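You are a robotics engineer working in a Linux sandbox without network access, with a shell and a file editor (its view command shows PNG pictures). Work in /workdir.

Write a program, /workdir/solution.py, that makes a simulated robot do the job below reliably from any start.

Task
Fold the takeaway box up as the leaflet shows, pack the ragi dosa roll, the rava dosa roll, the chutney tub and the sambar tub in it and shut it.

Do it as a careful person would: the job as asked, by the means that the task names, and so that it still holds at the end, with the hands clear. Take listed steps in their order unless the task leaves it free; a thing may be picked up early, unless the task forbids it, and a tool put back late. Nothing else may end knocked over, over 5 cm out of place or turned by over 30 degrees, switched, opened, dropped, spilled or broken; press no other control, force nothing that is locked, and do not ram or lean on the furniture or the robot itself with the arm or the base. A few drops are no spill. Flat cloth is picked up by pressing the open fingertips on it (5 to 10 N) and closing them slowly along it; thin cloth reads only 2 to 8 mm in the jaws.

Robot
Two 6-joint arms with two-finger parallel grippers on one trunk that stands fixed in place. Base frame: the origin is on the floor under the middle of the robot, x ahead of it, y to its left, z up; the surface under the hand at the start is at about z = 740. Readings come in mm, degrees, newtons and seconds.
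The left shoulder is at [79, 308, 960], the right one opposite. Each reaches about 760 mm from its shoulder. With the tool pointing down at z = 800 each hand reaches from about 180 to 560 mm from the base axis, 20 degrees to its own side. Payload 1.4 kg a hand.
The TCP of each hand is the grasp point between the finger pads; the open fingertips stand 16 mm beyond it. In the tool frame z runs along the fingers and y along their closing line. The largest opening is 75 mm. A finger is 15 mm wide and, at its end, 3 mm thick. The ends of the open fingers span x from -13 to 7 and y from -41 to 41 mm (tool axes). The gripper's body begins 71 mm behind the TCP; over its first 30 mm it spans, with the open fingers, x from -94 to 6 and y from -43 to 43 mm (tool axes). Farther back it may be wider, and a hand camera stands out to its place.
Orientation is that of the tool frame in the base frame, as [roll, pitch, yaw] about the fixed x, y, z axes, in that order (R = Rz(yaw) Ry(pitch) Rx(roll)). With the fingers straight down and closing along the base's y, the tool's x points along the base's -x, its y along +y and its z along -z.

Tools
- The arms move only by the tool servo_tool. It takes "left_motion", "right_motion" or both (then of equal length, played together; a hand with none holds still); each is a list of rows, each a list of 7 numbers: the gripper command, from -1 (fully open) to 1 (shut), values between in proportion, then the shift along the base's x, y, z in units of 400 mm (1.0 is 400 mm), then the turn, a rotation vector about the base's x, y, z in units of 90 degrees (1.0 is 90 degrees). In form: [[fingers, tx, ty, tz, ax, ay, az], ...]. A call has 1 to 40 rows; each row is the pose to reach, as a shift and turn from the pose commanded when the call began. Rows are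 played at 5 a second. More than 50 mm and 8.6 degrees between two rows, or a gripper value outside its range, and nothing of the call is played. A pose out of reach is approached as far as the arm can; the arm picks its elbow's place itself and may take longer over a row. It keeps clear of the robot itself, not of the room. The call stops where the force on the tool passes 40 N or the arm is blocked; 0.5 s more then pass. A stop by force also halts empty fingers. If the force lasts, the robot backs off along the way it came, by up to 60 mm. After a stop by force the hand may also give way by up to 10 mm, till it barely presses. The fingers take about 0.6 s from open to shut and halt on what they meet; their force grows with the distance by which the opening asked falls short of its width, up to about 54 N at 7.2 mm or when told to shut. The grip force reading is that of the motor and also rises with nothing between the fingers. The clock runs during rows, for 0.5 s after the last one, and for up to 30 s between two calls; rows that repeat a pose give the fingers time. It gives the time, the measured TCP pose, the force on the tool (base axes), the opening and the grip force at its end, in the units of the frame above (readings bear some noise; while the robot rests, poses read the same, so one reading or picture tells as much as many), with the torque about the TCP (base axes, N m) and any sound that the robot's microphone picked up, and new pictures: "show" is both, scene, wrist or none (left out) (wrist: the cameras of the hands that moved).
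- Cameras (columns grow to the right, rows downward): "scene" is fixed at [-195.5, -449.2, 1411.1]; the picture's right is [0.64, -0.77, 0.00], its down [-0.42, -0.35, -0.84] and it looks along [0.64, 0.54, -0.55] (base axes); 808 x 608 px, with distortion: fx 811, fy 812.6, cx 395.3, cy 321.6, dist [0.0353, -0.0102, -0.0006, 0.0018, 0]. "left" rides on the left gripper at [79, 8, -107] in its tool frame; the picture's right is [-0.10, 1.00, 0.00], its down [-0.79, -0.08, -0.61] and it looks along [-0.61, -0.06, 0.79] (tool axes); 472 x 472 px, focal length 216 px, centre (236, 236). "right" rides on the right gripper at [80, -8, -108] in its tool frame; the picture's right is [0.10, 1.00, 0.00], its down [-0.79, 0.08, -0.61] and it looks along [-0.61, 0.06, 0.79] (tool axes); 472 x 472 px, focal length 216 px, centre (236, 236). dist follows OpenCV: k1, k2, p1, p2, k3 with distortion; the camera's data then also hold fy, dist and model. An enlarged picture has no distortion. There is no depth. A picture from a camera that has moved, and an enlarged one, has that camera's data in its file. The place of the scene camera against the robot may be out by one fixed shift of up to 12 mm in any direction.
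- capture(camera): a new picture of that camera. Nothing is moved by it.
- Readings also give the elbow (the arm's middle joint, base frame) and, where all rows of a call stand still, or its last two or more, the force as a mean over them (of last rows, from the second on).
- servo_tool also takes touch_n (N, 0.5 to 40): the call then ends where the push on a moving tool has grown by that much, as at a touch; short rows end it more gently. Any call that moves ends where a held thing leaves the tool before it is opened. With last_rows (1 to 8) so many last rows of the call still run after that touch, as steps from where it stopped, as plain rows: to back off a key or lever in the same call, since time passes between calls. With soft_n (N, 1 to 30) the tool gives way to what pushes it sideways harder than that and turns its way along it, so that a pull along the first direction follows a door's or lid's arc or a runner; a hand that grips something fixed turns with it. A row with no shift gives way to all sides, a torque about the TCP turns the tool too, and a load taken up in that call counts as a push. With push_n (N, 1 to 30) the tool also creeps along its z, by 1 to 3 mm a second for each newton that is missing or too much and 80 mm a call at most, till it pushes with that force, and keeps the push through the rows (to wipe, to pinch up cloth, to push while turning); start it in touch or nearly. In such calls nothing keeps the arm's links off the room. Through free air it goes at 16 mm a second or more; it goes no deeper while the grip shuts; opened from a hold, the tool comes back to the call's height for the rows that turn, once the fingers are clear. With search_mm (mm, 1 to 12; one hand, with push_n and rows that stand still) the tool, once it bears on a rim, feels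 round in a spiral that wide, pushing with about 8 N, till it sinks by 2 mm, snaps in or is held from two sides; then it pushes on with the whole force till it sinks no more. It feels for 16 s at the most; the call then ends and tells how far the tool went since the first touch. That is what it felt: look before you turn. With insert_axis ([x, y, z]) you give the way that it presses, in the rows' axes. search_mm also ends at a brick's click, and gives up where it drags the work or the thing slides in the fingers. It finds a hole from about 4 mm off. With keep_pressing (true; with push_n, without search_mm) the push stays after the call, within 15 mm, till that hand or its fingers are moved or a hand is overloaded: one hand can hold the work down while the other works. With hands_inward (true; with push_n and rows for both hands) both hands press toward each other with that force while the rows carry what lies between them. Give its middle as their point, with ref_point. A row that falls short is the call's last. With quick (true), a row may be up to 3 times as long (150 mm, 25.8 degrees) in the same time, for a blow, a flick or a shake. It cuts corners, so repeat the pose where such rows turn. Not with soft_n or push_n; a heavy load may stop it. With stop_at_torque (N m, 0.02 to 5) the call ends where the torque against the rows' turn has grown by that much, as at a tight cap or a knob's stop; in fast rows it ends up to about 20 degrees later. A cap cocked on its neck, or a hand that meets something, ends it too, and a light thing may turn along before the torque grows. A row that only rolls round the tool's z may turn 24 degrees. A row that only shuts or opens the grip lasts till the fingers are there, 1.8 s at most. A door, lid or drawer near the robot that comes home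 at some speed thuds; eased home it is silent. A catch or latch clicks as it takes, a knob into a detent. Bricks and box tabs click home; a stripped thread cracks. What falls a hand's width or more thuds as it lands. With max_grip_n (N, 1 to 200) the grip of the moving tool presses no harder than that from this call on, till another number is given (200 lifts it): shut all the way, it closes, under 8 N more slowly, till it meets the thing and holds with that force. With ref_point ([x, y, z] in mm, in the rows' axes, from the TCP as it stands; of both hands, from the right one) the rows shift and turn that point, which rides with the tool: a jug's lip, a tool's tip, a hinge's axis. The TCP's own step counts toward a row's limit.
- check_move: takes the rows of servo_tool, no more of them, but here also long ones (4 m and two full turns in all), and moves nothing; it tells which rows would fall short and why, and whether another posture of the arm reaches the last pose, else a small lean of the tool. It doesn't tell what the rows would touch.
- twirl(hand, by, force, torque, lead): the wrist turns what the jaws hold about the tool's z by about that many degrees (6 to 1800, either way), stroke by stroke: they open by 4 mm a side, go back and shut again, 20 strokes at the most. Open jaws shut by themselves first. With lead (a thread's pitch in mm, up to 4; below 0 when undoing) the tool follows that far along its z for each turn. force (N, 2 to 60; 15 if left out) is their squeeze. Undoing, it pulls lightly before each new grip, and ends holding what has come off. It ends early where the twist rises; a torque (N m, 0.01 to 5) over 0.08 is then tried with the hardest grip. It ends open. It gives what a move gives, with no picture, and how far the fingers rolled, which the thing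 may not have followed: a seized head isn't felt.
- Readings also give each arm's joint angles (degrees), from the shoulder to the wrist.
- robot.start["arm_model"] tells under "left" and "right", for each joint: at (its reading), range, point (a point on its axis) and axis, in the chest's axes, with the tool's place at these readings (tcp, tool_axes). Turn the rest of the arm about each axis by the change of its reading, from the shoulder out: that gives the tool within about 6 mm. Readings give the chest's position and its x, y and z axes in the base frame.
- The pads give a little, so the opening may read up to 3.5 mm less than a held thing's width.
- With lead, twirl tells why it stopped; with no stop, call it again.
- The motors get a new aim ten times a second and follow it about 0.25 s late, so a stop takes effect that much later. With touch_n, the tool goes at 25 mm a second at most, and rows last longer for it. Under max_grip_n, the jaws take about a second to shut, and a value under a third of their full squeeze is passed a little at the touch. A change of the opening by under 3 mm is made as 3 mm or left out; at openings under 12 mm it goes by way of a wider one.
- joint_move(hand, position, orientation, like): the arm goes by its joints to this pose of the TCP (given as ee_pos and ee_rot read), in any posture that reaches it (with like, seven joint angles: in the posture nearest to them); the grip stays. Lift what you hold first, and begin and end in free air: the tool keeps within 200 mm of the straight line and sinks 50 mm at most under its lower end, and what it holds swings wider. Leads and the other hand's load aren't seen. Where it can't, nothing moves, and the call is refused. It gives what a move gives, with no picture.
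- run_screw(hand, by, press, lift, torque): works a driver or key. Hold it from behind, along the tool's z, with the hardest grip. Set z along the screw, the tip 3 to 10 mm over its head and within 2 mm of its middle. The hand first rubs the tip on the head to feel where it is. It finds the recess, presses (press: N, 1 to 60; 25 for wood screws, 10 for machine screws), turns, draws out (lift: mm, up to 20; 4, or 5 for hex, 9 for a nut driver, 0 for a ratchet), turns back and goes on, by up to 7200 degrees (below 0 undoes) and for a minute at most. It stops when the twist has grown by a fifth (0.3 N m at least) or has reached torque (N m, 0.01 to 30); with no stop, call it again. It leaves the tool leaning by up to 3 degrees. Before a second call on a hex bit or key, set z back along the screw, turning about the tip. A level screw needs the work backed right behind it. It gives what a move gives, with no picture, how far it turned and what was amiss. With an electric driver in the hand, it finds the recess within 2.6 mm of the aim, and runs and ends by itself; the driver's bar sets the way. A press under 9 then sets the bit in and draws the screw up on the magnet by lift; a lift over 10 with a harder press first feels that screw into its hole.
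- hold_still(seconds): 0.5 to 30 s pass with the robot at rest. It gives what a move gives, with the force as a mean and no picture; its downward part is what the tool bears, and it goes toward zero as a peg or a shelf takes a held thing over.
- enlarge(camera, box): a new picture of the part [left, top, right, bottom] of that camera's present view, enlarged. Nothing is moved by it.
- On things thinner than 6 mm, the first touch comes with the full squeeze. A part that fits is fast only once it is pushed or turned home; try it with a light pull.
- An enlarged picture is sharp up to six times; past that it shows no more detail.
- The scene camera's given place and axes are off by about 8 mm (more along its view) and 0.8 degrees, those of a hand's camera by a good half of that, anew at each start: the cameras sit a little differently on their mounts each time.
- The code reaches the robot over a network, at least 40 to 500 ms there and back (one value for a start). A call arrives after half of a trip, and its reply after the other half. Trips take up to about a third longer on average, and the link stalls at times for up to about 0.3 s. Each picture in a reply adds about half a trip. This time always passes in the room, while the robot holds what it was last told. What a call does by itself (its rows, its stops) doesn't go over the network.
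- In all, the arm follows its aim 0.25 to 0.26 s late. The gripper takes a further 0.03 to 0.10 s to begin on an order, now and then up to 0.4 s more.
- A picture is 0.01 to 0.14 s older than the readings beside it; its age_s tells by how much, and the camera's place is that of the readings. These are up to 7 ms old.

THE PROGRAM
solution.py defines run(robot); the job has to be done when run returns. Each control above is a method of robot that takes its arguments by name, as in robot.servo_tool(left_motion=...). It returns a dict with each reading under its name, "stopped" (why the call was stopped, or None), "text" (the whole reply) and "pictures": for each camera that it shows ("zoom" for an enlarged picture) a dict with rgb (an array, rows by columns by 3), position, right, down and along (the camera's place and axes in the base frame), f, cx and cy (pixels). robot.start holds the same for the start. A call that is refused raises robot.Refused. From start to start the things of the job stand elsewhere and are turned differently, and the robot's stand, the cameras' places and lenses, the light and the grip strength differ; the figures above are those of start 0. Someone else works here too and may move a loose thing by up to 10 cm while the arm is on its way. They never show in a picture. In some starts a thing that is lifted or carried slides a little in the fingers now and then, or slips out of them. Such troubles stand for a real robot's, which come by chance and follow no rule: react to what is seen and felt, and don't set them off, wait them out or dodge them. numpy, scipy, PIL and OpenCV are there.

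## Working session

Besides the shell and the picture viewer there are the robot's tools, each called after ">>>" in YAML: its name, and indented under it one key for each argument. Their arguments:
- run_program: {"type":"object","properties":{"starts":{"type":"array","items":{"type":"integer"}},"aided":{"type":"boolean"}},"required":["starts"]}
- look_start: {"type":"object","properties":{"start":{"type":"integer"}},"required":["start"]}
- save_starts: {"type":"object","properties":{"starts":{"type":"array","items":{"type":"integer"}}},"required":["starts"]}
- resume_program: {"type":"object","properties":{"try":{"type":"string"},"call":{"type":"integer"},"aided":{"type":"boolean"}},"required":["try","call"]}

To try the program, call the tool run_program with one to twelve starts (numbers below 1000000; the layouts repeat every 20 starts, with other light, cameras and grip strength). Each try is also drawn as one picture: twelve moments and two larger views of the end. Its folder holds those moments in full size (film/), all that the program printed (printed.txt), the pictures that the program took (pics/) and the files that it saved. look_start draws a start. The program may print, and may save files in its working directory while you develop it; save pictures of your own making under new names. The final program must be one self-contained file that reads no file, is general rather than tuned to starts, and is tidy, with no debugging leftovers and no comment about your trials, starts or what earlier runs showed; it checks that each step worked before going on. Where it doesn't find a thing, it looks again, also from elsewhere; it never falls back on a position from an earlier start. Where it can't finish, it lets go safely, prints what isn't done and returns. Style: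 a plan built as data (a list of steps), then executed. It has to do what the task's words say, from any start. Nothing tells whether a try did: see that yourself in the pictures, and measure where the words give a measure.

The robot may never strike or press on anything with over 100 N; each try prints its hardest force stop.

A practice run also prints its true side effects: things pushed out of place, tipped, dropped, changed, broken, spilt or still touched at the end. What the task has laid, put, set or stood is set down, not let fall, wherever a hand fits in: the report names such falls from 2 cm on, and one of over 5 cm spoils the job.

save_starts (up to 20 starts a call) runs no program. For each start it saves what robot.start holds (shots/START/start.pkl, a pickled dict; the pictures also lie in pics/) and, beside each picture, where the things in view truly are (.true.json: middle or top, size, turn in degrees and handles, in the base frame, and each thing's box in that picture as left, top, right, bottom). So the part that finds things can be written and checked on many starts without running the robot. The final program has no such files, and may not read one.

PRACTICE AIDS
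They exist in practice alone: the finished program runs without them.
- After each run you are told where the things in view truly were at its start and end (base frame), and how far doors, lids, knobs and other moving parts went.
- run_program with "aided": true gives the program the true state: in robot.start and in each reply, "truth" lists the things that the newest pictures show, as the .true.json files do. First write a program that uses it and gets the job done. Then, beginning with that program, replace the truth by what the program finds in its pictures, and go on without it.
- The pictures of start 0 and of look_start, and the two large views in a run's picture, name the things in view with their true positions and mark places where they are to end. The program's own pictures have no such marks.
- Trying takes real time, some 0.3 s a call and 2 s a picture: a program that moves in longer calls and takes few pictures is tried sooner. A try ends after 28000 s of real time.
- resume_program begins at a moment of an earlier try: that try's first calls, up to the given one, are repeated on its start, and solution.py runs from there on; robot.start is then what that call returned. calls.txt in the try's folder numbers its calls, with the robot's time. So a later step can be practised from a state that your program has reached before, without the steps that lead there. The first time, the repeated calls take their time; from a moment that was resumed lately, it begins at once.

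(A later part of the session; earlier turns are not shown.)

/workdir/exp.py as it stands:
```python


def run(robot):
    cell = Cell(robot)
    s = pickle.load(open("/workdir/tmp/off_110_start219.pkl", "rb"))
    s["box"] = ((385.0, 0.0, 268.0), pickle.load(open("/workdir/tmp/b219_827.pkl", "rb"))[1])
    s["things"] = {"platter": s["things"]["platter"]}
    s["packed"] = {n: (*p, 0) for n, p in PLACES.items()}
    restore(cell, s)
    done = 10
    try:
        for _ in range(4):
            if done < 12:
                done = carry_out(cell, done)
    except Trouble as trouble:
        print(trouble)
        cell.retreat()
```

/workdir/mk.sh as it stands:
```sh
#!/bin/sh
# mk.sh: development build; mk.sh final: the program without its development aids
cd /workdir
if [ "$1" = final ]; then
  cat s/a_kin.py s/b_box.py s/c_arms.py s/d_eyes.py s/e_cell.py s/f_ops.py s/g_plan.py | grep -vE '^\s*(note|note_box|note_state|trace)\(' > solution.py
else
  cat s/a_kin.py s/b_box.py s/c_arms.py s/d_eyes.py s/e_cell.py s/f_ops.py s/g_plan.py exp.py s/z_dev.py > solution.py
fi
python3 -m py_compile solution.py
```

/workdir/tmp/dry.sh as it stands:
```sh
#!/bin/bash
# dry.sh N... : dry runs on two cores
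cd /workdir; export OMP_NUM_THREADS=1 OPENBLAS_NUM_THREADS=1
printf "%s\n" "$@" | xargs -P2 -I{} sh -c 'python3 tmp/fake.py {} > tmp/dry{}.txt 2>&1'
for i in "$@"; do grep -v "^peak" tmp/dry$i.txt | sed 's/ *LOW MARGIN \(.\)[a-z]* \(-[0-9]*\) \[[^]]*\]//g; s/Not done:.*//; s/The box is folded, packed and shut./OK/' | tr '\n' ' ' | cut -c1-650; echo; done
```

```bash
cd /workdir; cut -c1-260 runs/115_start219/detail.txt | head -50; echo; cut -c1-260 runs/112_start219/detail.txt | grep -n "lower\|squeezed\|down\|arrange" | head -30
```

```text
[0 t=1398] arrange lid [385.   0. 268.] 14 None
[0 t=1398] lower 10 right [ 20 -10 -20] ('left', 63, 0.35, [[0.49, 0.66, 0.57], [-0.76, -0.0, 0.65], [0.43, -0.75, 0.5]]) ('right', 63, 0.35, [[-0.49, 0.66, 0.57], [-0.76, -0.0, -0.65], [-0.43, -0.75, 0.5]])
[2 t=1401] confirm [382.   3. 268.] [-1.5  9.3  2.4] [0.74] [-0.1 -0.   0.   0.3 -0.3 -0.3] fw=91 wt=89 iw=89 bw=42 l=33 lf=72(67) rs=93 rlw=65(69) rfe=89 rbe=87 ls=92 llw=68(63) lfe=90 lbe=83(86)
[2 t=1401] confirm [382.   3. 268.] [-1.2  9.3  2.1] [0.72] [-0.1 -0.   0.   0.3 -0.3  0.2] fw=91 wt=89 iw=89 bw=44 l=31 lf=72(67) rs=93 rlw=65(69) rfe=89 rbe=87 ls=92 llw=68(63) lfe=90 lbe=83(86)
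[5 t=1407] confirm [393.  -2. 270.] [9.7 1.7 3.2] [0.42] [ 0.   0.1 -0.2 -1.   0.5 -0.7] fw=91 wt=89 iw=89 bw=60 l=41 lf=72(67) rs=93 rlw=65(69) rfe=89 rbe=87 ls=92 llw=68(63) lfe=90 lbe=83(87)
[5 t=1407] confirm [389.   1. 269.] [5.9 4.7 1.8] [0.46] [ 0.1  0.1 -0.1 -0.7  0.2 -0.2] fw=91 wt=89 iw=89 bw=59 l=40(43) lf=72(67) rs=93 rlw=65(69) rfe=89 rbe=87 ls=92 llw=68(63) lfe=90 lbe=83(87)
[7 t=1409] confirm [378.   1. 269.] [-5.2  5.   1.6] [0.9] [ 0.3 -0.1  0.   0.3  0.2  0.1] fw=91 wt=89 iw=89 bw=61 l=40(43) lf=72(67) rs=93 rlw=65(69) rfe=89 rbe=87 ls=92 llw=68(63) lfe=90 lbe=83(87)
[10 t=1412] squeezed bw=64 lbe=88 llw=82 ls=89 l=47 lf=67 rbe=89 rlw=121 rs=90 [0.  1.8] [-2.1  1.1]
[11 t=1413] down bw=64 lbe=88 llw=82 ls=89 l=47 lf=67 rbe=89 rlw=121 rs=90 [382.0, -12.0, 741.0] [377.8   1.  268.6] [-0.1  1.6] [-2.2  1.3]
[12 t=1415] down bw=68 lbe=88 llw=82 ls=89 l=52 lf=67 rbe=89 rlw=125 rs=90 [372.0, -21.0, 741.0] [377.8   1.  268.6] [-6.3  0.9] [-5.2 -0. ]
[13 t=1416] down bw=69 lbe=88 llw=81 ls=89 l=53 lf=67 rbe=89 rlw=128 rs=90 [359.0, -27.0, 741.0] [374.3   1.1 268.6] [-9.   1.3] [-11.    3.8]
[14 t=1418] down bw=69 lbe=88 llw=80 ls=88 l=53 lf=67 rbe=89 rlw=133 rs=90 [358.0, -27.0, 741.0] [370.8   1.2 268.6] [-8.2  7.2] [-14.9  15.5]
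[24 t=1439] survey [ 298. -237.  271.] [12.8  1.4 -0.1] [0.86, -0.13] fw=91 wt=89 iw=89 bw=67(41) l=10(32) lf=72(67) rs=93 rlw=89(75) rfe=89 rbe=88 ls=91 llw=27(62) lfe=90 lbe=82
[32 t=1462] survey [ 282. -240.  273.] [-2.7 -1.8  1.7] [0.74, 1.0, 0.84, 0.86] fw=88 wt=89(83) iw=90(96) bw=44 l=30 lf=70 rs=93(90) rlw=81(75) rfe=89 rbe=87 ls=87 llw=64 lfe=89 lbe=83
[38 t=1482] survey [ 282. -237.  273.] [-2.7  1.1  2. ] [0.65, 1.0, 0.87, 0.84, 0.89, 0.77] fw=87 wt=90(83) iw=90(96) bw=42 l=32 lf=70(67) rs=96(90) rlw=86(75) rfe=90 rbe=86 ls=86 llw=63 lfe=89 lbe=83
[38 t=1482] spot ragi [ 293.9 -282.4   89.5] 0.64
[38 t=1482] spot rava [ 293.6 -238.2   89.5] 0.73
[38 t=1482] spot chut [ 328.8 -188.     0. ] 0.77
[38 t=1482] spot samb [ 254.3 -190.3    0. ] 0.87
[38 t=1482] 1482s l 50 (32)
[38 t=1482] arrange lid [ 282.3 -236.9  273. ] 4 [305.   0. 288.]
[41 t=1520] confirm [ 279. -244.  273.] [-6.3 -6.   2.1] [0.71] [ 1.   0.1  0.   0.3  0.6 -4.4] fw=87 wt=90(83) iw=90 bw=42 l=32 lf=70 rs=96(90) rlw=86(75) rfe=90 rbe=86 ls=86 llw=63 lfe=89 lbe=83
[48 t=1536] lower 6 left [0 0 0] ('left', 52, 0, [[0.18, 0.91, 0.36], [-0.73, -0.13, 0.67], [0.66, -0.38, 0.64]]) ('right', 63, 0.35, [[-0.49, 0.66, 0.57], [-0.76, -0.0, -0.65], [-0.43, -0.75, 0.5]])
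[50 t=1538] confirm [302.  -5. 288.] [-15.1   1.4   1.5] [0.83] [-0.3 -0.1 -0.   0.3  0.4  1.7] fw=87 wt=90 iw=90 bw=40 l=33 lf=70 rs=96 rlw=86(75) rfe=90 rbe=86 ls=86(90) llw=63 lfe=89 lbe=83(87)
[53 t=1544] confirm [311.   1. 288.] [-6.3  6.8  1.8] [0.91] [-0.5  0.1  0.1 -0.8 -0.5  0.7] fw=87 wt=90 iw=90 bw=60 l=42 lf=70 rs=96(90) rlw=86(75) rfe=90 rbe=86 ls=87(90) llw=63 lfe=89 lbe=83(88)
[56 t=1547] squeezed bw=61 iw=96 lbe=88 llw=63 ls=90 l=42 lf=67 rbe=89 rlw=87 rs=90 [-8.3  0.2] [-16.7  -2.5]
[57 t=1548] down bw=61 iw=96 lbe=88 llw=63 ls=90 l=42 lf=67 rbe=89 rlw=86 rs=90 [302.0, 7.0, 741.0] [310.7   0.8 287.8] [-8.3  0.2] [-16.8  -2.6]
[58 t=1550] down bw=74 iw=96 lbe=89 llw=63 ls=90 l=48 lf=67 rbe=89 rlw=86 rs=90 [297.0, 11.0, 741.0] [310.7   0.8 287.8] [-8.   1.6] [-15.   -1.2]
[59 t=1552] down bw=78 iw=96 lbe=89 llw=56 ls=89 l=53 lf=67 rbe=89 rlw=86 rs=90 [290.0, 11.0, 741.0] [307.4  -0.3 287.8] [-10.8   2.5] [-13.7  -1.6]
[60 t=1553] down bw=82 iw=96 lbe=89 llw=39 ls=89 l=58 lf=67 rbe=89 rlw=91 rs=90 [285.0, 8.0, 741.0] [304.   -1.3 287.8] [-13.3   6.2] [-13.5  -2.3]
[61 t=1554] down bw=84 iw=96 lbe=89 llw=22 ls=89 l=68 lf=67 rbe=89 rlw=90 rs=90 [285.0, 8.0, 741.0] [300.7  -2.4 287.8] [-14.7   4.7] [-10.9  -0.5]
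[62 t=1555] down bw=86 iw=96 lbe=89 llw=11 ls=89 l=76 lf=67 rbe=89 rlw=89 rs=90 [285.0, 8.0, 741.0] [297.4  -3.5 287.8] [-14.7   6.6] [-10.1  -0.6]
[71 t=1576] survey [275.  21. 301.] [-11.    4.6   1.3] [0.85, 0.88] fw=89 wt=90(84) iw=90 bw=46 l=42 lf=68 rs=92 rlw=77 rfe=90 rbe=87 ls=90 llw=30 lfe=88 lbe=84
[71 t=1576] spot ragi [306.1 -17.  123. ] 0.55
[71 t=1576] spot rava [286.  20. 120.] 0.73
[71 t=1576] spot chut [295.5  81.2   0. ] 0.82
[71 t=1576] spot samb [229.7  43.4   0. ] 0.81
[71 t=1576] 1576s l 30 (40)
[71 t=1576] arrange lid [275.   20.6 301.3] 15 [365.  20. 268.]
[73 t=1587] confirm [269.  14. 302.] [-16.5  -1.9   1.5] [0.74] [ 0.3 -0.2 -0.1  0.5  0.6 -1.2] fw=89 wt=90(84) iw=90(95) bw=46 l=42 lf=68 rs=92 rlw=77 rfe=90 rbe=87 ls=90 llw=30 lfe=88 lbe=84
[79 t=1600] lower 15 right [ 10 -10   0] ('left', 63, 0.35, [[0.31, 0.64, 0.7], [-0.85, -0.15, 0.51], [0.43, -0.75, 0.5]]) ('right', 52, 0.35, [[-0.49, 0.66, 0.57], [-0.76, -0.0, -0.65], [-0.43, -0.75, 0.5]])
[81 t=1602] confirm [375.  26. 269.] [-4.8  9.4  1.9] [0.87] [-0.2  0.1  0.2 -0.9 -0.6 -1.7] fw=89 wt=90(84) iw=90 bw=46 l=40 lf=68 rs=92 rlw=77 rfe=90 rbe=87 ls=90 llw=30 lfe=88 lbe=84
[84 t=1607] confirm [376.  16. 267.] [-4.1 -0.8 -0.3] [0.23] [ 0.3 -0.  -0.1 -0.1  0.9  0.1] fw=89 wt=90 iw=90 bw=57 l=45 lf=68 rs=92 rlw=77 rfe=90 rbe=87 ls=90 llw=30 lfe=88 lbe=84(87)
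[84 t=1607] confirm [377.  24. 269.] [-2.8  7.1  2. ] [0.23] [ 0.   0.  -0.  -0.2  0.2  0.2] fw=89 wt=90 iw=90 bw=46(56) l=45 lf=68 rs=92 rlw=77 rfe=90 rbe=87 ls=90 llw=30 lfe=88 lbe=84(87)
[86 t=1609] confirm [385.  20. 267.] [5.5 3.  0.3] [0.43] [ 0.2  0.2 -0.1 -0.9  0.6 -0.7] fw=89 wt=90 iw=90 bw=57 l=49 lf=68 rs=92(89) rlw=77 rfe=90 rbe=87 ls=90 llw=30 lfe=88 lbe=84(87)
[86 t=1609] confirm [385.  19. 268.] [4.8 2.3 0.9] [0.65] [ 0.3  0.  -0.1 -0.9  0.6 -3.1] fw=89 wt=90 iw=90 bw=56 l=46 lf=68 rs=92 rlw=76 rfe=90 rbe=87 ls=90 llw=30 lfe=88 lbe=84(87)
[89 t=1612] squeezed bw=57 lbe=87 llw=31 ls=89 l=47 lf=67 rbe=89 rlw=77 rs=89 [-25.8  -7.3] [-14.8   3.5]
[108 t=1654] survey [369.  42. 272.] [-11.2   9.8   1.2] [0.87, 0.84, 0.87, 0.88] fw=90 wt=89(84) iw=89(95) bw=46 l=45 lf=66 rs=93(89) rlw=74 rfe=89 rbe=87 ls=92(89) llw=32 lfe=89 lbe=84
[108 t=1654] spot ragi [379.3  -8.6  91. ] 0.72
[108 t=1654] spot rava [379.3  37.1  89.5] 0.75

1:[0 t=1398] arrange lid [385.   0. 268.] 14 None
2:[0 t=1398] lower 10 right [ 20 -10 -20] ('left', 63, 0.35, [[0.49, 0.66, 0.57], [-0.76, -0.0, 0.65], [0.43, -0.75, 0.5]]) ('right', 63, 0.35, [[-0.49, 0.66, 0.57], [-0.76, -0.0, -0.65], [-0.43, -0.75, 0.5]])
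8:[10 t=1412] squeezed bw=67 lbe=88 llw=63 ls=89 l=48 lf=67 rbe=89 rlw=73 rs=90 [-16.1   1.4] [-14.9   1.2]
15:[29 t=1454] arrange left lid wing [375.   17.9 272.2] 15 [365.   0. 280.]
25:[63 t=1527] arrange left lid wing [375.   -0.1 279.8] 21 None
34:[87 t=1580] arrange left lid wing [371.4  -2.1 279.5] 20 None
43:[111 t=1633] arrange left lid wing [371.9  -2.  279.7] 21 None
52:[135 t=1687] arrange left lid wing [371.6  -2.5 279.7] 21 None
63:[165 t=1754] arrange left lid wing [371.6  -2.6 279.3] 20 None
72:[189 t=1807] arrange left lid wing [370.8  -2.6 279.4] 20 None
81:[213 t=1860] arrange right lid wing [368.8  -2.9 279.4] 16 [345.   0. 270.]
93:[245 t=1930] arrange right lid wing [340.5  -3.8 270.6] 18 [365.  20. 260.]
103:[273 t=1990] arrange right lid wing [356.7  20.2 260.8] 14 [345.   0. 260.]
115:[311 t=2075] arrange right lid wing [344.    8.4 262.1] 18 [365.   0. 260.]
127:[348 t=2156] arrange lid flap [362.3   5.1 260.6] 25 None
138:[370 t=2206] arrange lid [360.9   6.7 260.9] 20 [365.   0. 268.]
140:[378 t=2222] lower 20 right [ 20 -10 -20] ('left', 52, 0.35, [[0.49, 0.66, 0.57], [-0.76, -0.0, 0.65], [0.43, -0.75, 0.5]]) ('right', 52, 0.35, [[-0.49, 0.66, 0.57], [-0.76, -0.0, -0.65], [-0.43, -0.75, 0.5]])
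144:[386 t=2234] squeezed bw=67 lbe=88 llw=63 ls=89 l=48 lf=69 rbe=89 rlw=69 rs=90 [-16.4   2.7] [-15.9   2.5]
151:[405 t=2274] arrange left lid wing [360.9  13.6 270.6] 17 [365.   0. 280.]
161:[439 t=2348] arrange left lid wing [372.3  -1.4 280.2] 22 None
171:[463 t=2402] arrange left lid wing [372.1  -2.2 280.2] 20 None
183:[493 t=2470] arrange left lid wing [370.3  -3.8 279.7] 21 None
193:[520 t=2527] arrange left lid wing [367.7  -4.7 279.9] 21 None
205:[546 t=2582] arrange left lid wing [365.9  -5.5 279.5] 20 None
215:[570 t=2636] arrange left lid wing [364.6  -5.8 279.5] 20 None
226:[600 t=2703] arrange right lid wing [363.3  -6.2 279.2] 15 [365.   0. 270.]
238:[633 t=2775] arrange right lid wing [371.8   2.8 271.3] 18 [365.   0. 260.]
250:[664 t=2840] arrange lid [359.3   6.4 261.3] 20 [365.   0. 268.]
252:[672 t=2857] lower 20 left [-20 -10  20] ('left', 52, 0.35, [[0.49, 0.66, 0.57], [-0.76, -0.0, 0.65], [0.43, -0.75, 0.5]]) ('right', 52, 0.35, [[-0.49, 0.66, 0.57], [-0.76, -0.0, -0.65], [-0.43, -0.75, 0.5]])
258:[682 t=2870] squeezed bw=62 lbe=87 llw=99 ls=89 l=44 lf=60 rbe=88 rlw=119 rs=90 [-2.4  4.2] [-6.2 -1. ]
```

```bash
cd /workdir && : > exp.py && ./mk.sh && timeout 500 tmp/dry.sh 5 17
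```

```text
== 5 rs 32 | ls 15 ->350,60,170 |lbe 33 ->390,40,180 | lfe 31 | rfe 30 | rfe 30 | rbe 20 | rbe 24 | fw 32 | fw 32 | fw 32 | fw 32 | fw 32 | fw 32 | fw 32 | fw 32 | bw 26 ->390,100,180 | llw 14 ->365,0,280 | rlw 14 ->365,40,260 | lf 18 |rdr 25 | rdr 26 | ct 47 | st 25 | l 20 ->365,0,268 | lid: the fingers slid off the wings l 24 | lid: the fingers slid off the wings l 24 | lid: the fingers slid off the wings l 24 | lid: the fingers slid off the wings l 24 | lid: the fingers slid off the wings l 24 | lid: the fingers slid off the wings l 24 | lid: the fingers slid off the wings Stopped, as it did not come out as it should.     calls 802 cpu 46 

== 17 ls 28 ->390,-40,20 | ls 32 | rs 15 ->350,-60,10 |rfe 32 | rbe 34 | lfe 19 | lfe 31 | lbe 16 ->390,-60,0 | lbe 25 | fw 30 | fw 30 | fw 30 | fw 30 | fw 30 | fw 30 | fw 30 | fw 30 | bw 20 | llw 17 ->365,0,-80 | rlw 18 ->365,40,-100 | lf 18 | rdr 25 | rdr 28 | ct 44 | st 30 | l 20 ->365,0,-88 | lid: the fingers slid off the wings l 24 | lid: the fingers slid off the wings l 24 | lid: the fingers slid off the wings l 24 | lid: the fingers slid off the wings l 24 | lid: the fingers slid off the wings l 24 | lid: the fingers slid off the wings l 24 | lid: the fingers slid off the wings Stopped, as it did not come out as it should.     calls 79
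```

```bash
cd /workdir && for f in runs/{9,10}*/detail.txt; do awk -v f=$f '/ lower /{g=1} g&&/ down /{print f, $0; g=0}' $f; done 2>/dev/null | sed 's/runs\///; s/detail.txt//' | python3 -c "
import sys,re
for l in sys.stdin:
    b=re.findall(r'\[([^\]]*)\]',l)
    try:
        a=float(b[-2].split()[0]); c=float(b[-1].split()[0])
    except Exception as e: continue
    print(l.split()[0], re.findall(r'[lr]lw=\d+',l), a,c, round(a+c,1))
" | sort -k6 -n -t' ' | awk '{print}' | tail -80
```

```text
106_start150/ ['llw=118', 'rlw=116'] -14.6 -5.3 -19.9
108_start166/ ['llw=119', 'rlw=111'] -8.8 -10.5 -19.3
108_start173/ ['llw=116', 'rlw=118'] -8.2 -11.1 -19.3
106_start154/ ['llw=119', 'rlw=116'] -11.7 -7.4 -19.1
108_start162/ ['llw=119', 'rlw=114'] -10.2 -7.4 -17.6
108_start168/ ['llw=117', 'rlw=118'] -7.4 -9.1 -16.5
106_start148/ ['llw=115', 'rlw=116'] -7.2 -8.8 -16.0
106_start146/ ['llw=115', 'rlw=110'] -7.0 -8.5 -15.5
106_start156/ ['llw=118', 'rlw=119'] -9.0 -6.3 -15.3
106_start145/ ['llw=121', 'rlw=116'] -6.6 -8.6 -15.2
108_start163/ ['llw=122', 'rlw=104'] -10.1 -4.7 -14.8
106_start141/ ['llw=113', 'rlw=116'] -7.5 -7.1 -14.6
106_start143/ ['llw=122', 'rlw=104'] -8.1 -6.4 -14.5
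108_start171/ ['llw=111', 'rlw=121'] -6.8 -7.6 -14.4
106_start151/ ['llw=117', 'rlw=115'] -7.6 -6.0 -13.6
108_start161/ ['llw=118', 'rlw=106'] -8.2 -5.0 -13.2
108_start177/ ['llw=122', 'rlw=105'] -6.5 -6.5 -13.0
106_start159/ ['llw=120', 'rlw=102'] -9.0 -3.4 -12.4
108_start175/ ['llw=116', 'rlw=103'] -7.5 -4.5 -12.0
108_start179/ ['llw=94', 'rlw=126'] -4.6 -6.8 -11.4
108_start160/ ['llw=123', 'rlw=106'] -5.7 -5.6 -11.3
```

```bash
cd /workdir && ./mk.sh final && cp solution.py final_v2.py && rm -rf s_bak14 && cp -r s s_bak14 && python3 -m pyflakes solution.py 2>/dev/null | head; grep -n "note(\|trace(\|TRUTH\|pickle\|open(" solution.py; wc -l solution.py
```

```text
2269 solution.py
```

>>> run_program:
  starts: [228,229,230,231,232,233,234,235,236,237,238,239]
  aided: false

```text
start 228: the program ran to its end; ended at 1882 s after 863 calls; force stops 2, the hardest at 40 N; side effects: none; picture: runs/116_start228/film.png
truly, at the start (base frame, mm): takeaway box middle [393.0, 65.0, 741.0], turned 16.0 degrees; ragi dosa roll middle [433.0, -387.0, 756.0], turned 12.0 degrees; takeaway box inside top [393.0, 67.0, 743.0], turned 16.0 degrees; rava dosa roll middle [492.0, -377.0, 756.0], turned 9.0 degrees; chutney tub middle [346.0, 513.0, 754.0], turned -39.0 degrees; sambar tub middle [551.0, 339.0, 754.0], turned -77.0 degrees; takeaway box left front ear middle [314.0, -85.0, 741.0], turned to -0.0 degrees (shut 90.0, open 0.0); takeaway box front wall middle [428.0, -53.0, 741.0], turned to -0.0 degrees (shut 90.0, open 0.0); takeaway box wall top middle [436.0, -82.0, 741.0], turned to -0.0 degrees (shut 90.0, open 0.0); takeaway box left side middle [280.0, 32.0, 741.0], turned to 0.0 degrees (shut 90.0, open 0.0); takeaway box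 inner wall middle [444.0, -110.0, 741.0], turned to -0.0 degrees (shut 90.0, open 0.0); takeaway box left back ear middle [246.0, 150.0, 741.0], turned to 0.0 degrees (shut 90.0, open 0.0); takeaway box back wall middle [359.0, 184.0, 741.0], turned to -0.0 degrees (shut 90.0, open 0.0); takeaway box left lid wing middle [221.0, 270.0, 741.0], turned to 0.0 degrees (shut 90.0, open 0.0); takeaway box lid middle [326.0, 297.0, 741.0], turned to 0.0 degrees (shut 90.0, open 0.0); takeaway box right front ear middle [541.0, -19.0, 741.0], turned to -0.0 degrees (shut 90.0, open 0.0)
truly, at the end (base frame, mm): takeaway box middle [357.0, -6.0, 741.0], turned -93.0 degrees; steel dosa platter middle [463.0, -382.0, 744.0], turned 10.0 degrees; takeaway box left side middle [361.0, 85.0, 768.0], turned to 89.3 degrees (shut 90.0, open 0.0); takeaway box right side middle [352.0, -98.0, 768.0], turned to 89.9 degrees (shut 90.0, open 0.0); takeaway box left lid wing middle [364.0, 81.0, 772.0], turned to 88.0 degrees (shut 90.0, open 0.0); takeaway box right lid wing middle [355.0, -94.0, 772.0], turned to 88.1 degrees (shut 90.0, open 0.0); takeaway box wall top middle [263.0, -1.0, 795.0], turned to 86.2 degrees (shut 90.0, open 0.0); takeaway box lid flap middle [271.0, -2.0, 770.0], turned to 88.1 degrees (shut 90.0, open 0.0); takeaway box inner wall middle [267.0, -1.0, 769.0], turned to 93.0 degrees (shut 90.0, open 0.0); takeaway box front wall middle [260.0, -1.0, 768.0], turned to 89.5 degrees (shut 90.0, open 0.0); takeaway box lid middle [363.0, -7.0, 793.0], turned to 91.9 degrees (shut 90.0, open 0.0)
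truly, parts that move: takeaway box left front ear turns from 90 (shut) to 0 (open) degrees: -0 at the start, -75.7 to 162.9 on the way, 89.6 at the end; takeaway box front wall turns from 90 (shut) to 0 (open) degrees: -0 at the start, -0 to 90.5 on the way, 89.5 at the end; takeaway box wall top turns from 90 (shut) to 0 (open) degrees: -0 at the start, -0.1 to 98 on the way, 86.2 at the end; takeaway box left side turns from 90 (shut) to 0 (open) degrees: 0 at the start, 0 to 161.3 on the way, 89.3 at the end; takeaway box inner wall turns from 90 (shut) to 0 (open) degrees: -0 at the start, -0 to 102.4 on the way, 93 at the end; takeaway box left back ear turns from 90 (shut) to 0 (open) degrees: 0 at the start, -78.8 to 162.1 on the way, 91 at the end; takeaway box back wall turns from 90 (shut) to 0 (open) degrees: -0 at the start, -2.1 to 90.5 on the way, 88.7 at the end; takeaway box left lid wing turns from 90 (shut) to 0 (open) degrees: 0 at the start, 0 to 138.6 on the way, 88 at the end
left side: stopped in row 2 (left hand): the force on the tool passed its limit at 40 N (the readings are from after the stop); the commanded pose is now the measured one
left side: stopped in row 6 (left hand): the force on the tool passed its limit at 40 N (the readings are from after the stop); the commanded pose is now the measured one
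The box is folded, packed and shut.

start 229: the program ran to its end; ended at 1436 s after 746 calls; force stops 0; side effects: none; picture: runs/116_start229/film.png
truly, at the start (base frame, mm): takeaway box middle [339.0, 168.0, 741.0], turned -162.0 degrees; ragi dosa roll middle [402.0, -346.0, 756.0], turned 172.0 degrees; takeaway box inside top [339.0, 166.0, 743.0], turned -162.0 degrees; rava dosa roll middle [343.0, -336.0, 756.0], turned 169.0 degrees; chutney tub middle [481.0, 536.0, 754.0], turned -151.0 degrees; sambar tub middle [567.0, 475.0, 754.0], turned -89.0 degrees; steel dosa platter middle [372.0, -341.0, 744.0], turned 170.0 degrees; takeaway box front wall middle [301.0, 285.0, 741.0], turned to -0.0 degrees (shut 90.0, open 0.0); takeaway box wall top middle [292.0, 314.0, 741.0], turned to -0.0 degrees (shut 90.0, open 0.0); takeaway box inner wall middle [283.0, 342.0, 741.0], turned to -0.0 degrees (shut 90.0, open 0.0); takeaway box right front ear middle [189.0, 248.0, 741.0], turned to -0.0 degrees (shut 90.0, open 0.0); takeaway box left front ear middle [413.0, 321.0, 741.0], turned to -0.0 degrees (shut 90.0, open 0.0); takeaway box right side middle [226.0, 132.0, 741.0], turned to 0.0 degrees (shut 90.0, open 0.0); takeaway box left side middle [451.0, 204.0, 741.0], turned to 0.0 degrees (shut 90.0, open 0.0); takeaway box back wall middle [377.0, 51.0, 741.0], turned to -0.0 degrees (shut 90.0, open 0.0); takeaway box lid flap middle [448.0, -170.0, 741.0], turned to 0.0 degrees (shut 90.0, open 0.0)
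truly, at the end (base frame, mm): takeaway box middle [359.0, 6.0, 741.0], turned -91.0 degrees; steel dosa platter middle [372.0, -341.0, 744.0], turned 170.0 degrees; takeaway box left side middle [361.0, 98.0, 768.0], turned to 89.4 degrees (shut 90.0, open 0.0); takeaway box left lid wing middle [363.0, 94.0, 772.0], turned to 88.0 degrees (shut 90.0, open 0.0); takeaway box right side middle [357.0, -86.0, 768.0], turned to 89.9 degrees (shut 90.0, open 0.0); takeaway box right lid wing middle [360.0, -82.0, 772.0], turned to 88.1 degrees (shut 90.0, open 0.0); takeaway box wall top middle [265.0, 8.0, 795.0], turned to 85.5 degrees (shut 90.0, open 0.0); takeaway box lid middle [364.0, 6.0, 793.0], turned to 91.7 degrees (shut 90.0, open 0.0); takeaway box lid flap middle [273.0, 7.0, 769.0], turned to 88.4 degrees (shut 90.0, open 0.0); takeaway box inner wall middle [269.0, 7.0, 769.0], turned to 93.7 degrees (shut 90.0, open 0.0); takeaway box front wall middle [262.0, 8.0, 768.0], turned to 89.5 degrees (shut 90.0, open 0.0); takeaway box back wall middle [456.0, 4.0, 768.0], turned to 89.4 degrees (shut 90.0, open 0.0)
truly, parts that move: takeaway box front wall turns from 90 (shut) to 0 (open) degrees: -0 at the start, -0 to 90.6 on the way, 89.5 at the end; takeaway box wall top turns from 90 (shut) to 0 (open) degrees: -0 at the start, -0 to 98.2 on the way, 85.5 at the end; takeaway box inner wall turns from 90 (shut) to 0 (open) degrees: -0 at the start, -0 to 110.4 on the way, 93.7 at the end; takeaway box right front ear turns from 90 (shut) to 0 (open) degrees: -0 at the start, -73 to 162.4 on the way, 89.6 at the end; takeaway box left front ear turns from 90 (shut) to 0 (open) degrees: -0 at the start, -78.8 to 160.4 on the way, 89.6 at the end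; takeaway box right side turns from 90 (shut) to 0 (open) degrees: 0 at the start, 0 to 161.3 on the way, 89.9 at the end; takeaway box left side turns from 90 (shut) to 0 (open) degrees: 0 at the start, 0 to 161.5 on the way, 89.4 at the end; takeaway box back wall turns from 90 (shut) to 0 (open) degrees: -0 at the start, -0.2 to 90.5 on the way, 89.4 at the end
The box is folded, packed and shut.

start 230: the program ran to its end; ended at 1839 s after 935 calls; force stops 0; side effects: none; picture: runs/116_start230/film.png
truly, at the start (base frame, mm): takeaway box middle [546.0, 139.0, 741.0], turned 147.0 degrees; ragi dosa roll middle [604.0, -279.0, 756.0], turned -106.0 degrees; takeaway box inside top [545.0, 138.0, 743.0], turned 147.0 degrees; rava dosa roll middle [586.0, -336.0, 756.0], turned -109.0 degrees; chutney tub middle [436.0, 447.0, 754.0], turned -157.0 degrees; sambar tub middle [661.0, 528.0, 754.0], turned -24.0 degrees; takeaway box right side middle [446.0, 203.0, 741.0], turned to 0.0 degrees (shut 90.0, open 0.0); takeaway box right back ear middle [380.0, 99.0, 741.0], turned to 0.0 degrees (shut 90.0, open 0.0); takeaway box right front ear middle [513.0, 306.0, 741.0], turned to -0.0 degrees (shut 90.0, open 0.0); takeaway box right lid wing middle [323.0, -9.0, 741.0], turned to 0.0 degrees (shut 90.0, open 0.0); takeaway box back wall middle [479.0, 35.0, 741.0], turned to -0.0 degrees (shut 90.0, open 0.0); steel dosa platter middle [595.0, -307.0, 744.0], turned -108.0 degrees; takeaway box front wall middle [612.0, 243.0, 741.0], turned to -0.0 degrees (shut 90.0, open 0.0); takeaway box lid middle [416.0, -64.0, 741.0], turned to 0.0 degrees (shut 90.0, open 0.0); takeaway box wall top middle [629.0, 268.0,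 741.0], turned to -0.0 degrees (shut 90.0, open 0.0); takeaway box lid flap middle [354.0, -160.0, 741.0], turned to 0.0 degrees (shut 90.0, open 0.0)
truly, at the end (base frame, mm): takeaway box middle [380.0, 3.0, 741.0], turned -92.0 degrees; takeaway box left side middle [382.0, 95.0, 768.0], turned to 89.4 degrees (shut 90.0, open 0.0); takeaway box left lid wing middle [384.0, 91.0, 772.0], turned to 88.0 degrees (shut 90.0, open 0.0); takeaway box right side middle [377.0, -89.0, 768.0], turned to 89.4 degrees (shut 90.0, open 0.0); takeaway box right lid wing middle [379.0, -85.0, 772.0], turned to 88.0 degrees (shut 90.0, open 0.0); steel dosa platter middle [595.0, -307.0, 744.0], turned -108.0 degrees; takeaway box wall top middle [286.0, 6.0, 795.0], turned to 86.9 degrees (shut 90.0, open 0.0); takeaway box inner wall middle [290.0, 6.0, 769.0], turned to 92.3 degrees (shut 90.0, open 0.0); takeaway box front wall middle [283.0, 6.0, 768.0], turned to 89.5 degrees (shut 90.0, open 0.0); takeaway box lid flap middle [293.0, 5.0, 769.0], turned to 89.6 degrees (shut 90.0, open 0.0); takeaway box lid middle [384.0, 3.0, 793.0], turned to 90.7 degrees (shut 90.0, open 0.0)
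truly, parts that move: takeaway box right side turns from 90 (shut) to 0 (open) degrees: 0 at the start, 0 to 161.6 on the way, 89.4 at the end; takeaway box right back ear turns from 90 (shut) to 0 (open) degrees: 0 at the start, -78.8 to 162.5 on the way, 90.2 at the end; takeaway box right front ear turns from 90 (shut) to 0 (open) degrees: -0 at the start, -76.1 to 163.1 on the way, 89.6 at the end; takeaway box right lid wing turns from 90 (shut) to 0 (open) degrees: 0 at the start, -0.4 to 140.3 on the way, 88 at the end; takeaway box back wall turns from 90 (shut) to 0 (open) degrees: -0 at the start, -3 to 90.5 on the way, 90.5 at the end; takeaway box front wall turns from 90 (shut) to 0 (open) degrees: -0 at the start, -0 to 90.5 on the way, 89.5 at the end; takeaway box lid turns from 90 (shut) to 0 (open) degrees: 0 at the start, -1.6 to 90.7 on the way, 90.7 at the end; takeaway box wall top turns from 90 (shut) to 0 (open) degrees: -0 at the start, -0 to 97.6 on the way, 86.9 at the end
right side: the finger slipped off the wall's edge
right lid wing: the right lid wing is not in the jaws
right lid wing: the right lid wing is not in the jaws
right lid wing: the right lid wing is not in the jaws
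right lid wing: the right lid wing is not in the jaws
right lid wing: the right lid wing is not in the jaws
right lid wing: the right lid wing is not in the jaws
The box is folded, packed and shut.

start 231: the program ran to its end; ended at 1609 s after 807 calls; force stops 0; side effects: none; picture: runs/116_start231/film.png
truly, at the start (base frame, mm): takeaway box middle [310.0, 31.0, 741.0], turned 177.0 degrees; ragi dosa roll middle [320.0, -549.0, 756.0], turned 64.0 degrees; takeaway box inside top [310.0, 30.0, 743.0], turned 177.0 degrees; rava dosa roll middle [349.0, -496.0, 756.0], turned 61.0 degrees; chutney tub middle [353.0, 330.0, 754.0], turned -159.0 degrees; sambar tub middle [579.0, 346.0, 754.0], turned 154.0 degrees; steel dosa platter middle [334.0, -522.0, 744.0], turned 62.0 degrees; takeaway box front wall middle [316.0, 155.0, 741.0], turned to -0.0 degrees (shut 90.0, open 0.0); takeaway box wall top middle [317.0, 184.0, 741.0], turned to -0.0 degrees (shut 90.0, open 0.0); takeaway box inner wall middle [318.0, 214.0, 741.0], turned to -0.0 degrees (shut 90.0, open 0.0); takeaway box left front ear middle [433.0, 148.0, 741.0], turned to -0.0 degrees (shut 90.0, open 0.0); takeaway box right front ear middle [198.0, 159.0, 741.0], turned to -0.0 degrees (shut 90.0, open 0.0); takeaway box left side middle [428.0, 26.0, 741.0], turned to 0.0 degrees (shut 90.0, open 0.0); takeaway box right side middle [192.0, 37.0, 741.0], turned to 0.0 degrees (shut 90.0, open 0.0); takeaway box back wall middle [304.0, -92.0, 741.0], turned to -0.0 degrees (shut 90.0, open 0.0); takeaway box left back ear middle [422.0, -97.0, 741.0], turned to 0.0 degrees (shut 90.0, open 0.0)
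truly, at the end (base frame, mm): takeaway box middle [354.0, 10.0, 741.0], turned -89.0 degrees; steel dosa platter middle [334.0, -522.0, 744.0], turned 62.0 degrees; takeaway box left side middle [352.0, 101.0, 768.0], turned to 89.8 degrees (shut 90.0, open 0.0); takeaway box left lid wing middle [353.0, 97.0, 772.0], turned to 88.0 degrees (shut 90.0, open 0.0); takeaway box right side middle [356.0, -82.0, 768.0], turned to 90.0 degrees (shut 90.0, open 0.0); takeaway box right lid wing middle [357.0, -78.0, 772.0], turned to 88.1 degrees (shut 90.0, open 0.0); takeaway box wall top middle [261.0, 7.0, 794.0], turned to 93.7 degrees (shut 90.0, open 0.0); takeaway box lid middle [359.0, 10.0, 793.0], turned to 90.6 degrees (shut 90.0, open 0.0); takeaway box lid flap middle [268.0, 8.0, 769.0], turned to 89.7 degrees (shut 90.0, open 0.0); takeaway box inner wall middle [264.0, 7.0, 768.0], turned to 85.5 degrees (shut 90.0, open 0.0); takeaway box front wall middle [257.0, 7.0, 768.0], turned to 89.5 degrees (shut 90.0, open 0.0); takeaway box back wall middle [450.0, 12.0, 768.0], turned to 90.4 degrees (shut 90.0, open 0.0)
truly, parts that move: takeaway box front wall turns from 90 (shut) to 0 (open) degrees: -0 at the start, -0 to 90.5 on the way, 89.5 at the end; takeaway box wall top turns from 90 (shut) to 0 (open) degrees: -0 at the start, -0.1 to 98 on the way, 93.7 at the end; takeaway box inner wall turns from 90 (shut) to 0 (open) degrees: -0 at the start, -0 to 110.4 on the way, 85.5 at the end; takeaway box left front ear turns from 90 (shut) to 0 (open) degrees: -0 at the start, -76.2 to 156.2 on the way, 89.6 at the end; takeaway box right front ear turns from 90 (shut) to 0 (open) degrees: -0 at the start, -72.6 to 162.5 on the way, 89.6 at the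 end; takeaway box left side turns from 90 (shut) to 0 (open) degrees: 0 at the start, 0 to 161.4 on the way, 89.8 at the end; takeaway box right side turns from 90 (shut) to 0 (open) degrees: 0 at the start, 0 to 161.3 on the way, 90 at the end; takeaway box back wall turns from 90 (shut) to 0 (open) degrees: -0 at the start, -0.4 to 90.5 on the way, 90.4 at the end
right side: the finger slipped off the wall's edge
ragi dosa roll: stopped in row 5 (right hand): the held thing left the tool; the commanded pose is now the measured one
The box is folded, packed and shut.

start 232: the program ran to its end; ended at 1755 s after 771 calls; force stops 0; side effects: none; picture: runs/116_start232/film.png
truly, at the start (base frame, mm): takeaway box middle [393.0, 252.0, 741.0], turned 178.0 degrees; ragi dosa roll middle [677.0, -238.0, 756.0], turned -45.0 degrees; takeaway box inside top [393.0, 250.0, 743.0], turned 178.0 degrees; rava dosa roll middle [718.0, -282.0, 756.0], turned -48.0 degrees; chutney tub middle [636.0, 567.0, 754.0], turned 77.0 degrees; sambar tub middle [353.0, 560.0, 754.0], turned -38.0 degrees; takeaway box right lid wing middle [277.0, 10.0, 741.0], turned to 0.0 degrees (shut 90.0, open 0.0); takeaway box lid middle [385.0, 10.0, 741.0], turned to 0.0 degrees (shut 90.0, open 0.0); takeaway box lid flap middle [381.0, -103.0, 741.0], turned to 0.0 degrees (shut 90.0, open 0.0); takeaway box right back ear middle [271.0, 133.0, 741.0], turned to 0.0 degrees (shut 90.0, open 0.0); takeaway box back wall middle [389.0, 128.0, 741.0], turned to -0.0 degrees (shut 90.0, open 0.0); takeaway box right front ear middle [279.0, 378.0, 741.0], turned to -0.0 degrees (shut 90.0, open 0.0); takeaway box left lid wing middle [493.0, 3.0, 741.0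], turned to 0.0 degrees (shut 90.0, open 0.0); takeaway box inner wall middle [399.0, 434.0, 741.0], turned to -0.0 degrees (shut 90.0, open 0.0); takeaway box wall top middle [398.0, 405.0, 741.0], turned to -0.0 degrees (shut 90.0, open 0.0); takeaway box left back ear middle [507.0, 125.0, 741.0], turned to 0.0 degrees (shut 90.0, open 0.0)
truly, at the end (base frame, mm): takeaway box left side middle [370.0, 102.0, 768.0], turned to 90.5 degrees (shut 90.0, open 0.0); takeaway box left lid wing middle [372.0, 98.0, 772.0], turned to 88.1 degrees (shut 90.0, open 0.0); takeaway box right side middle [370.0, -82.0, 768.0], turned to 89.3 degrees (shut 90.0, open 0.0); takeaway box right lid wing middle [371.0, -77.0, 772.0], turned to 88.0 degrees (shut 90.0, open 0.0); takeaway box wall top middle [277.0, 10.0, 795.0], turned to 90.3 degrees (shut 90.0, open 0.0); takeaway box lid middle [375.0, 10.0, 793.0], turned to 90.8 degrees (shut 90.0, open 0.0); takeaway box lid flap middle [284.0, 10.0, 769.0], turned to 89.5 degrees (shut 90.0, open 0.0); takeaway box inner wall middle [280.0, 10.0, 768.0], turned to 89.0 degrees (shut 90.0, open 0.0); takeaway box front wall middle [273.0, 10.0, 768.0], turned to 89.5 degrees (shut 90.0, open 0.0); steel dosa platter middle [697.0, -260.0, 744.0], turned -47.0 degrees
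truly, parts that move: takeaway box right lid wing turns from 90 (shut) to 0 (open) degrees: 0 at the start, 0 to 135.9 on the way, 88 at the end; takeaway box lid turns from 90 (shut) to 0 (open) degrees: 0 at the start, -1.5 to 90.8 on the way, 90.8 at the end; takeaway box lid flap turns from 90 (shut) to 0 (open) degrees: 0 at the start, -29.4 to 125.9 on the way, 89.5 at the end; takeaway box right back ear turns from 90 (shut) to 0 (open) degrees: 0 at the start, -78.9 to 161.4 on the way, 90 at the end; takeaway box back wall turns from 90 (shut) to 0 (open) degrees: -0 at the start, -3 to 90.5 on the way, 90.4 at the end; takeaway box right front ear turns from 90 (shut) to 0 (open) degrees: -0 at the start, -78.9 to 162.6 on the way, 89.6 at the end; takeaway box left lid wing turns from 90 (shut) to 0 (open) degrees: 0 at the start, 0 to 133.2 on the way, 88.1 at the end; takeaway box inner wall turns from 90 (shut) to 0 (open) degrees: -0 at the start, -0 to 111.2 on the way, 89 at the end
The box is folded, packed and shut.

start 233: the program ran to its end; ended at 1628 s after 787 calls; force stops 0; side effects: none; picture: runs/116_start233/film.png
truly, at the start (base frame, mm): takeaway box middle [446.0, 59.0, 741.0], turned 149.0 degrees; ragi dosa roll middle [572.0, -518.0, 756.0], turned -151.0 degrees; takeaway box inside top [445.0, 57.0, 743.0], turned 149.0 degrees; rava dosa roll middle [518.0, -545.0, 756.0], turned -154.0 degrees; chutney tub middle [396.0, 349.0, 754.0], turned 160.0 degrees; sambar tub middle [618.0, 324.0, 754.0], turned -48.0 degrees; takeaway box right side middle [345.0, 119.0, 741.0], turned to 0.0 degrees (shut 90.0, open 0.0); takeaway box right back ear middle [282.0, 14.0, 741.0], turned to 0.0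 degrees (shut 90.0, open 0.0); takeaway box right front ear middle [407.0, 224.0, 741.0], turned to -0.0 degrees (shut 90.0, open 0.0); takeaway box back wall middle [383.0, -47.0, 741.0], turned to -0.0 degrees (shut 90.0, open 0.0); takeaway box front wall middle [509.0, 165.0, 741.0], turned to -0.0 degrees (shut 90.0, open 0.0); takeaway box wall top middle [524.0, 191.0, 741.0], turned to -0.0 degrees (shut 90.0, open 0.0); takeaway box right lid wing middle [229.0, -97.0, 741.0], turned to 0.0 degrees (shut 90.0, open 0.0); takeaway box inner wall middle [539.0, 216.0, 741.0], turned to -0.0 degrees (shut 90.0, open 0.0); takeaway box left side middle [548.0, -1.0, 741.0], turned to 0.0 degrees (shut 90.0, open 0.0); takeaway box lid middle [323.0, -149.0, 741.0], turned to 0.0 degrees (shut 90.0, open 0.0)
truly, at the end (base frame, mm): takeaway box middle [345.0, 1.0, 741.0], turned -90.0 degrees; takeaway box inside top [346.0, 1.0, 743.0], turned -90.0 degrees; steel dosa platter middle [545.0, -531.0, 744.0], turned -153.0 degrees; takeaway box left side middle [345.0, 93.0, 768.0], turned to 89.7 degrees (shut 90.0, open 0.0); takeaway box right side middle [345.0, -90.0, 768.0], turned to 89.7 degrees (shut 90.0, open 0.0); takeaway box left lid wing middle [347.0, 89.0, 770.0], turned to 88.0 degrees (shut 90.0, open 0.0); takeaway box wall top middle [251.0, 1.0, 795.0], turned to 88.7 degrees (shut 90.0, open 0.0); takeaway box lid middle [350.0, 1.0, 791.0], turned to 92.4 degrees (shut 90.0, open 0.0); takeaway box inner wall middle [255.0, 1.0, 769.0], turned to 90.5 degrees (shut 90.0, open 0.0); takeaway box front wall middle [248.0, 1.0, 768.0], turned to 89.5 degrees (shut 90.0, open 0.0); takeaway box lid flap middle [259.0, 1.0, 766.0], turned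 to 87.7 degrees (shut 90.0, open 0.0)
truly, parts that move: takeaway box right side turns from 90 (shut) to 0 (open) degrees: 0 at the start, 0 to 161.9 on the way, 89.7 at the end; takeaway box right back ear turns from 90 (shut) to 0 (open) degrees: 0 at the start, -78.8 to 161.8 on the way, 89.6 at the end; takeaway box right front ear turns from 90 (shut) to 0 (open) degrees: -0 at the start, -78.9 to 162.5 on the way, 89.6 at the end; takeaway box back wall turns from 90 (shut) to 0 (open) degrees: -0 at the start, -3 to 90.5 on the way, 89.6 at the end; takeaway box front wall turns from 90 (shut) to 0 (open) degrees: -0 at the start, -0 to 90.5 on the way, 89.5 at the end; takeaway box wall top turns from 90 (shut) to 0 (open) degrees: -0 at the start, -0 to 98.2 on the way, 88.7 at the end; takeaway box right lid wing turns from 90 (shut) to 0 (open) degrees: 0 at the start, -0.3 to 139.8 on the way, 88.1 at the end; takeaway box inner wall turns from 90 (shut) to 0 (open) degrees: -0 at the start, -0 to 113 on the way, 90.5 at the end
right lid wing: the right hand fell short
The box is folded, packed and shut.

start 234: the program ran to its end; ended at 1491 s after 737 calls; force stops 0; side effects: none; picture: runs/116_start234/film.png
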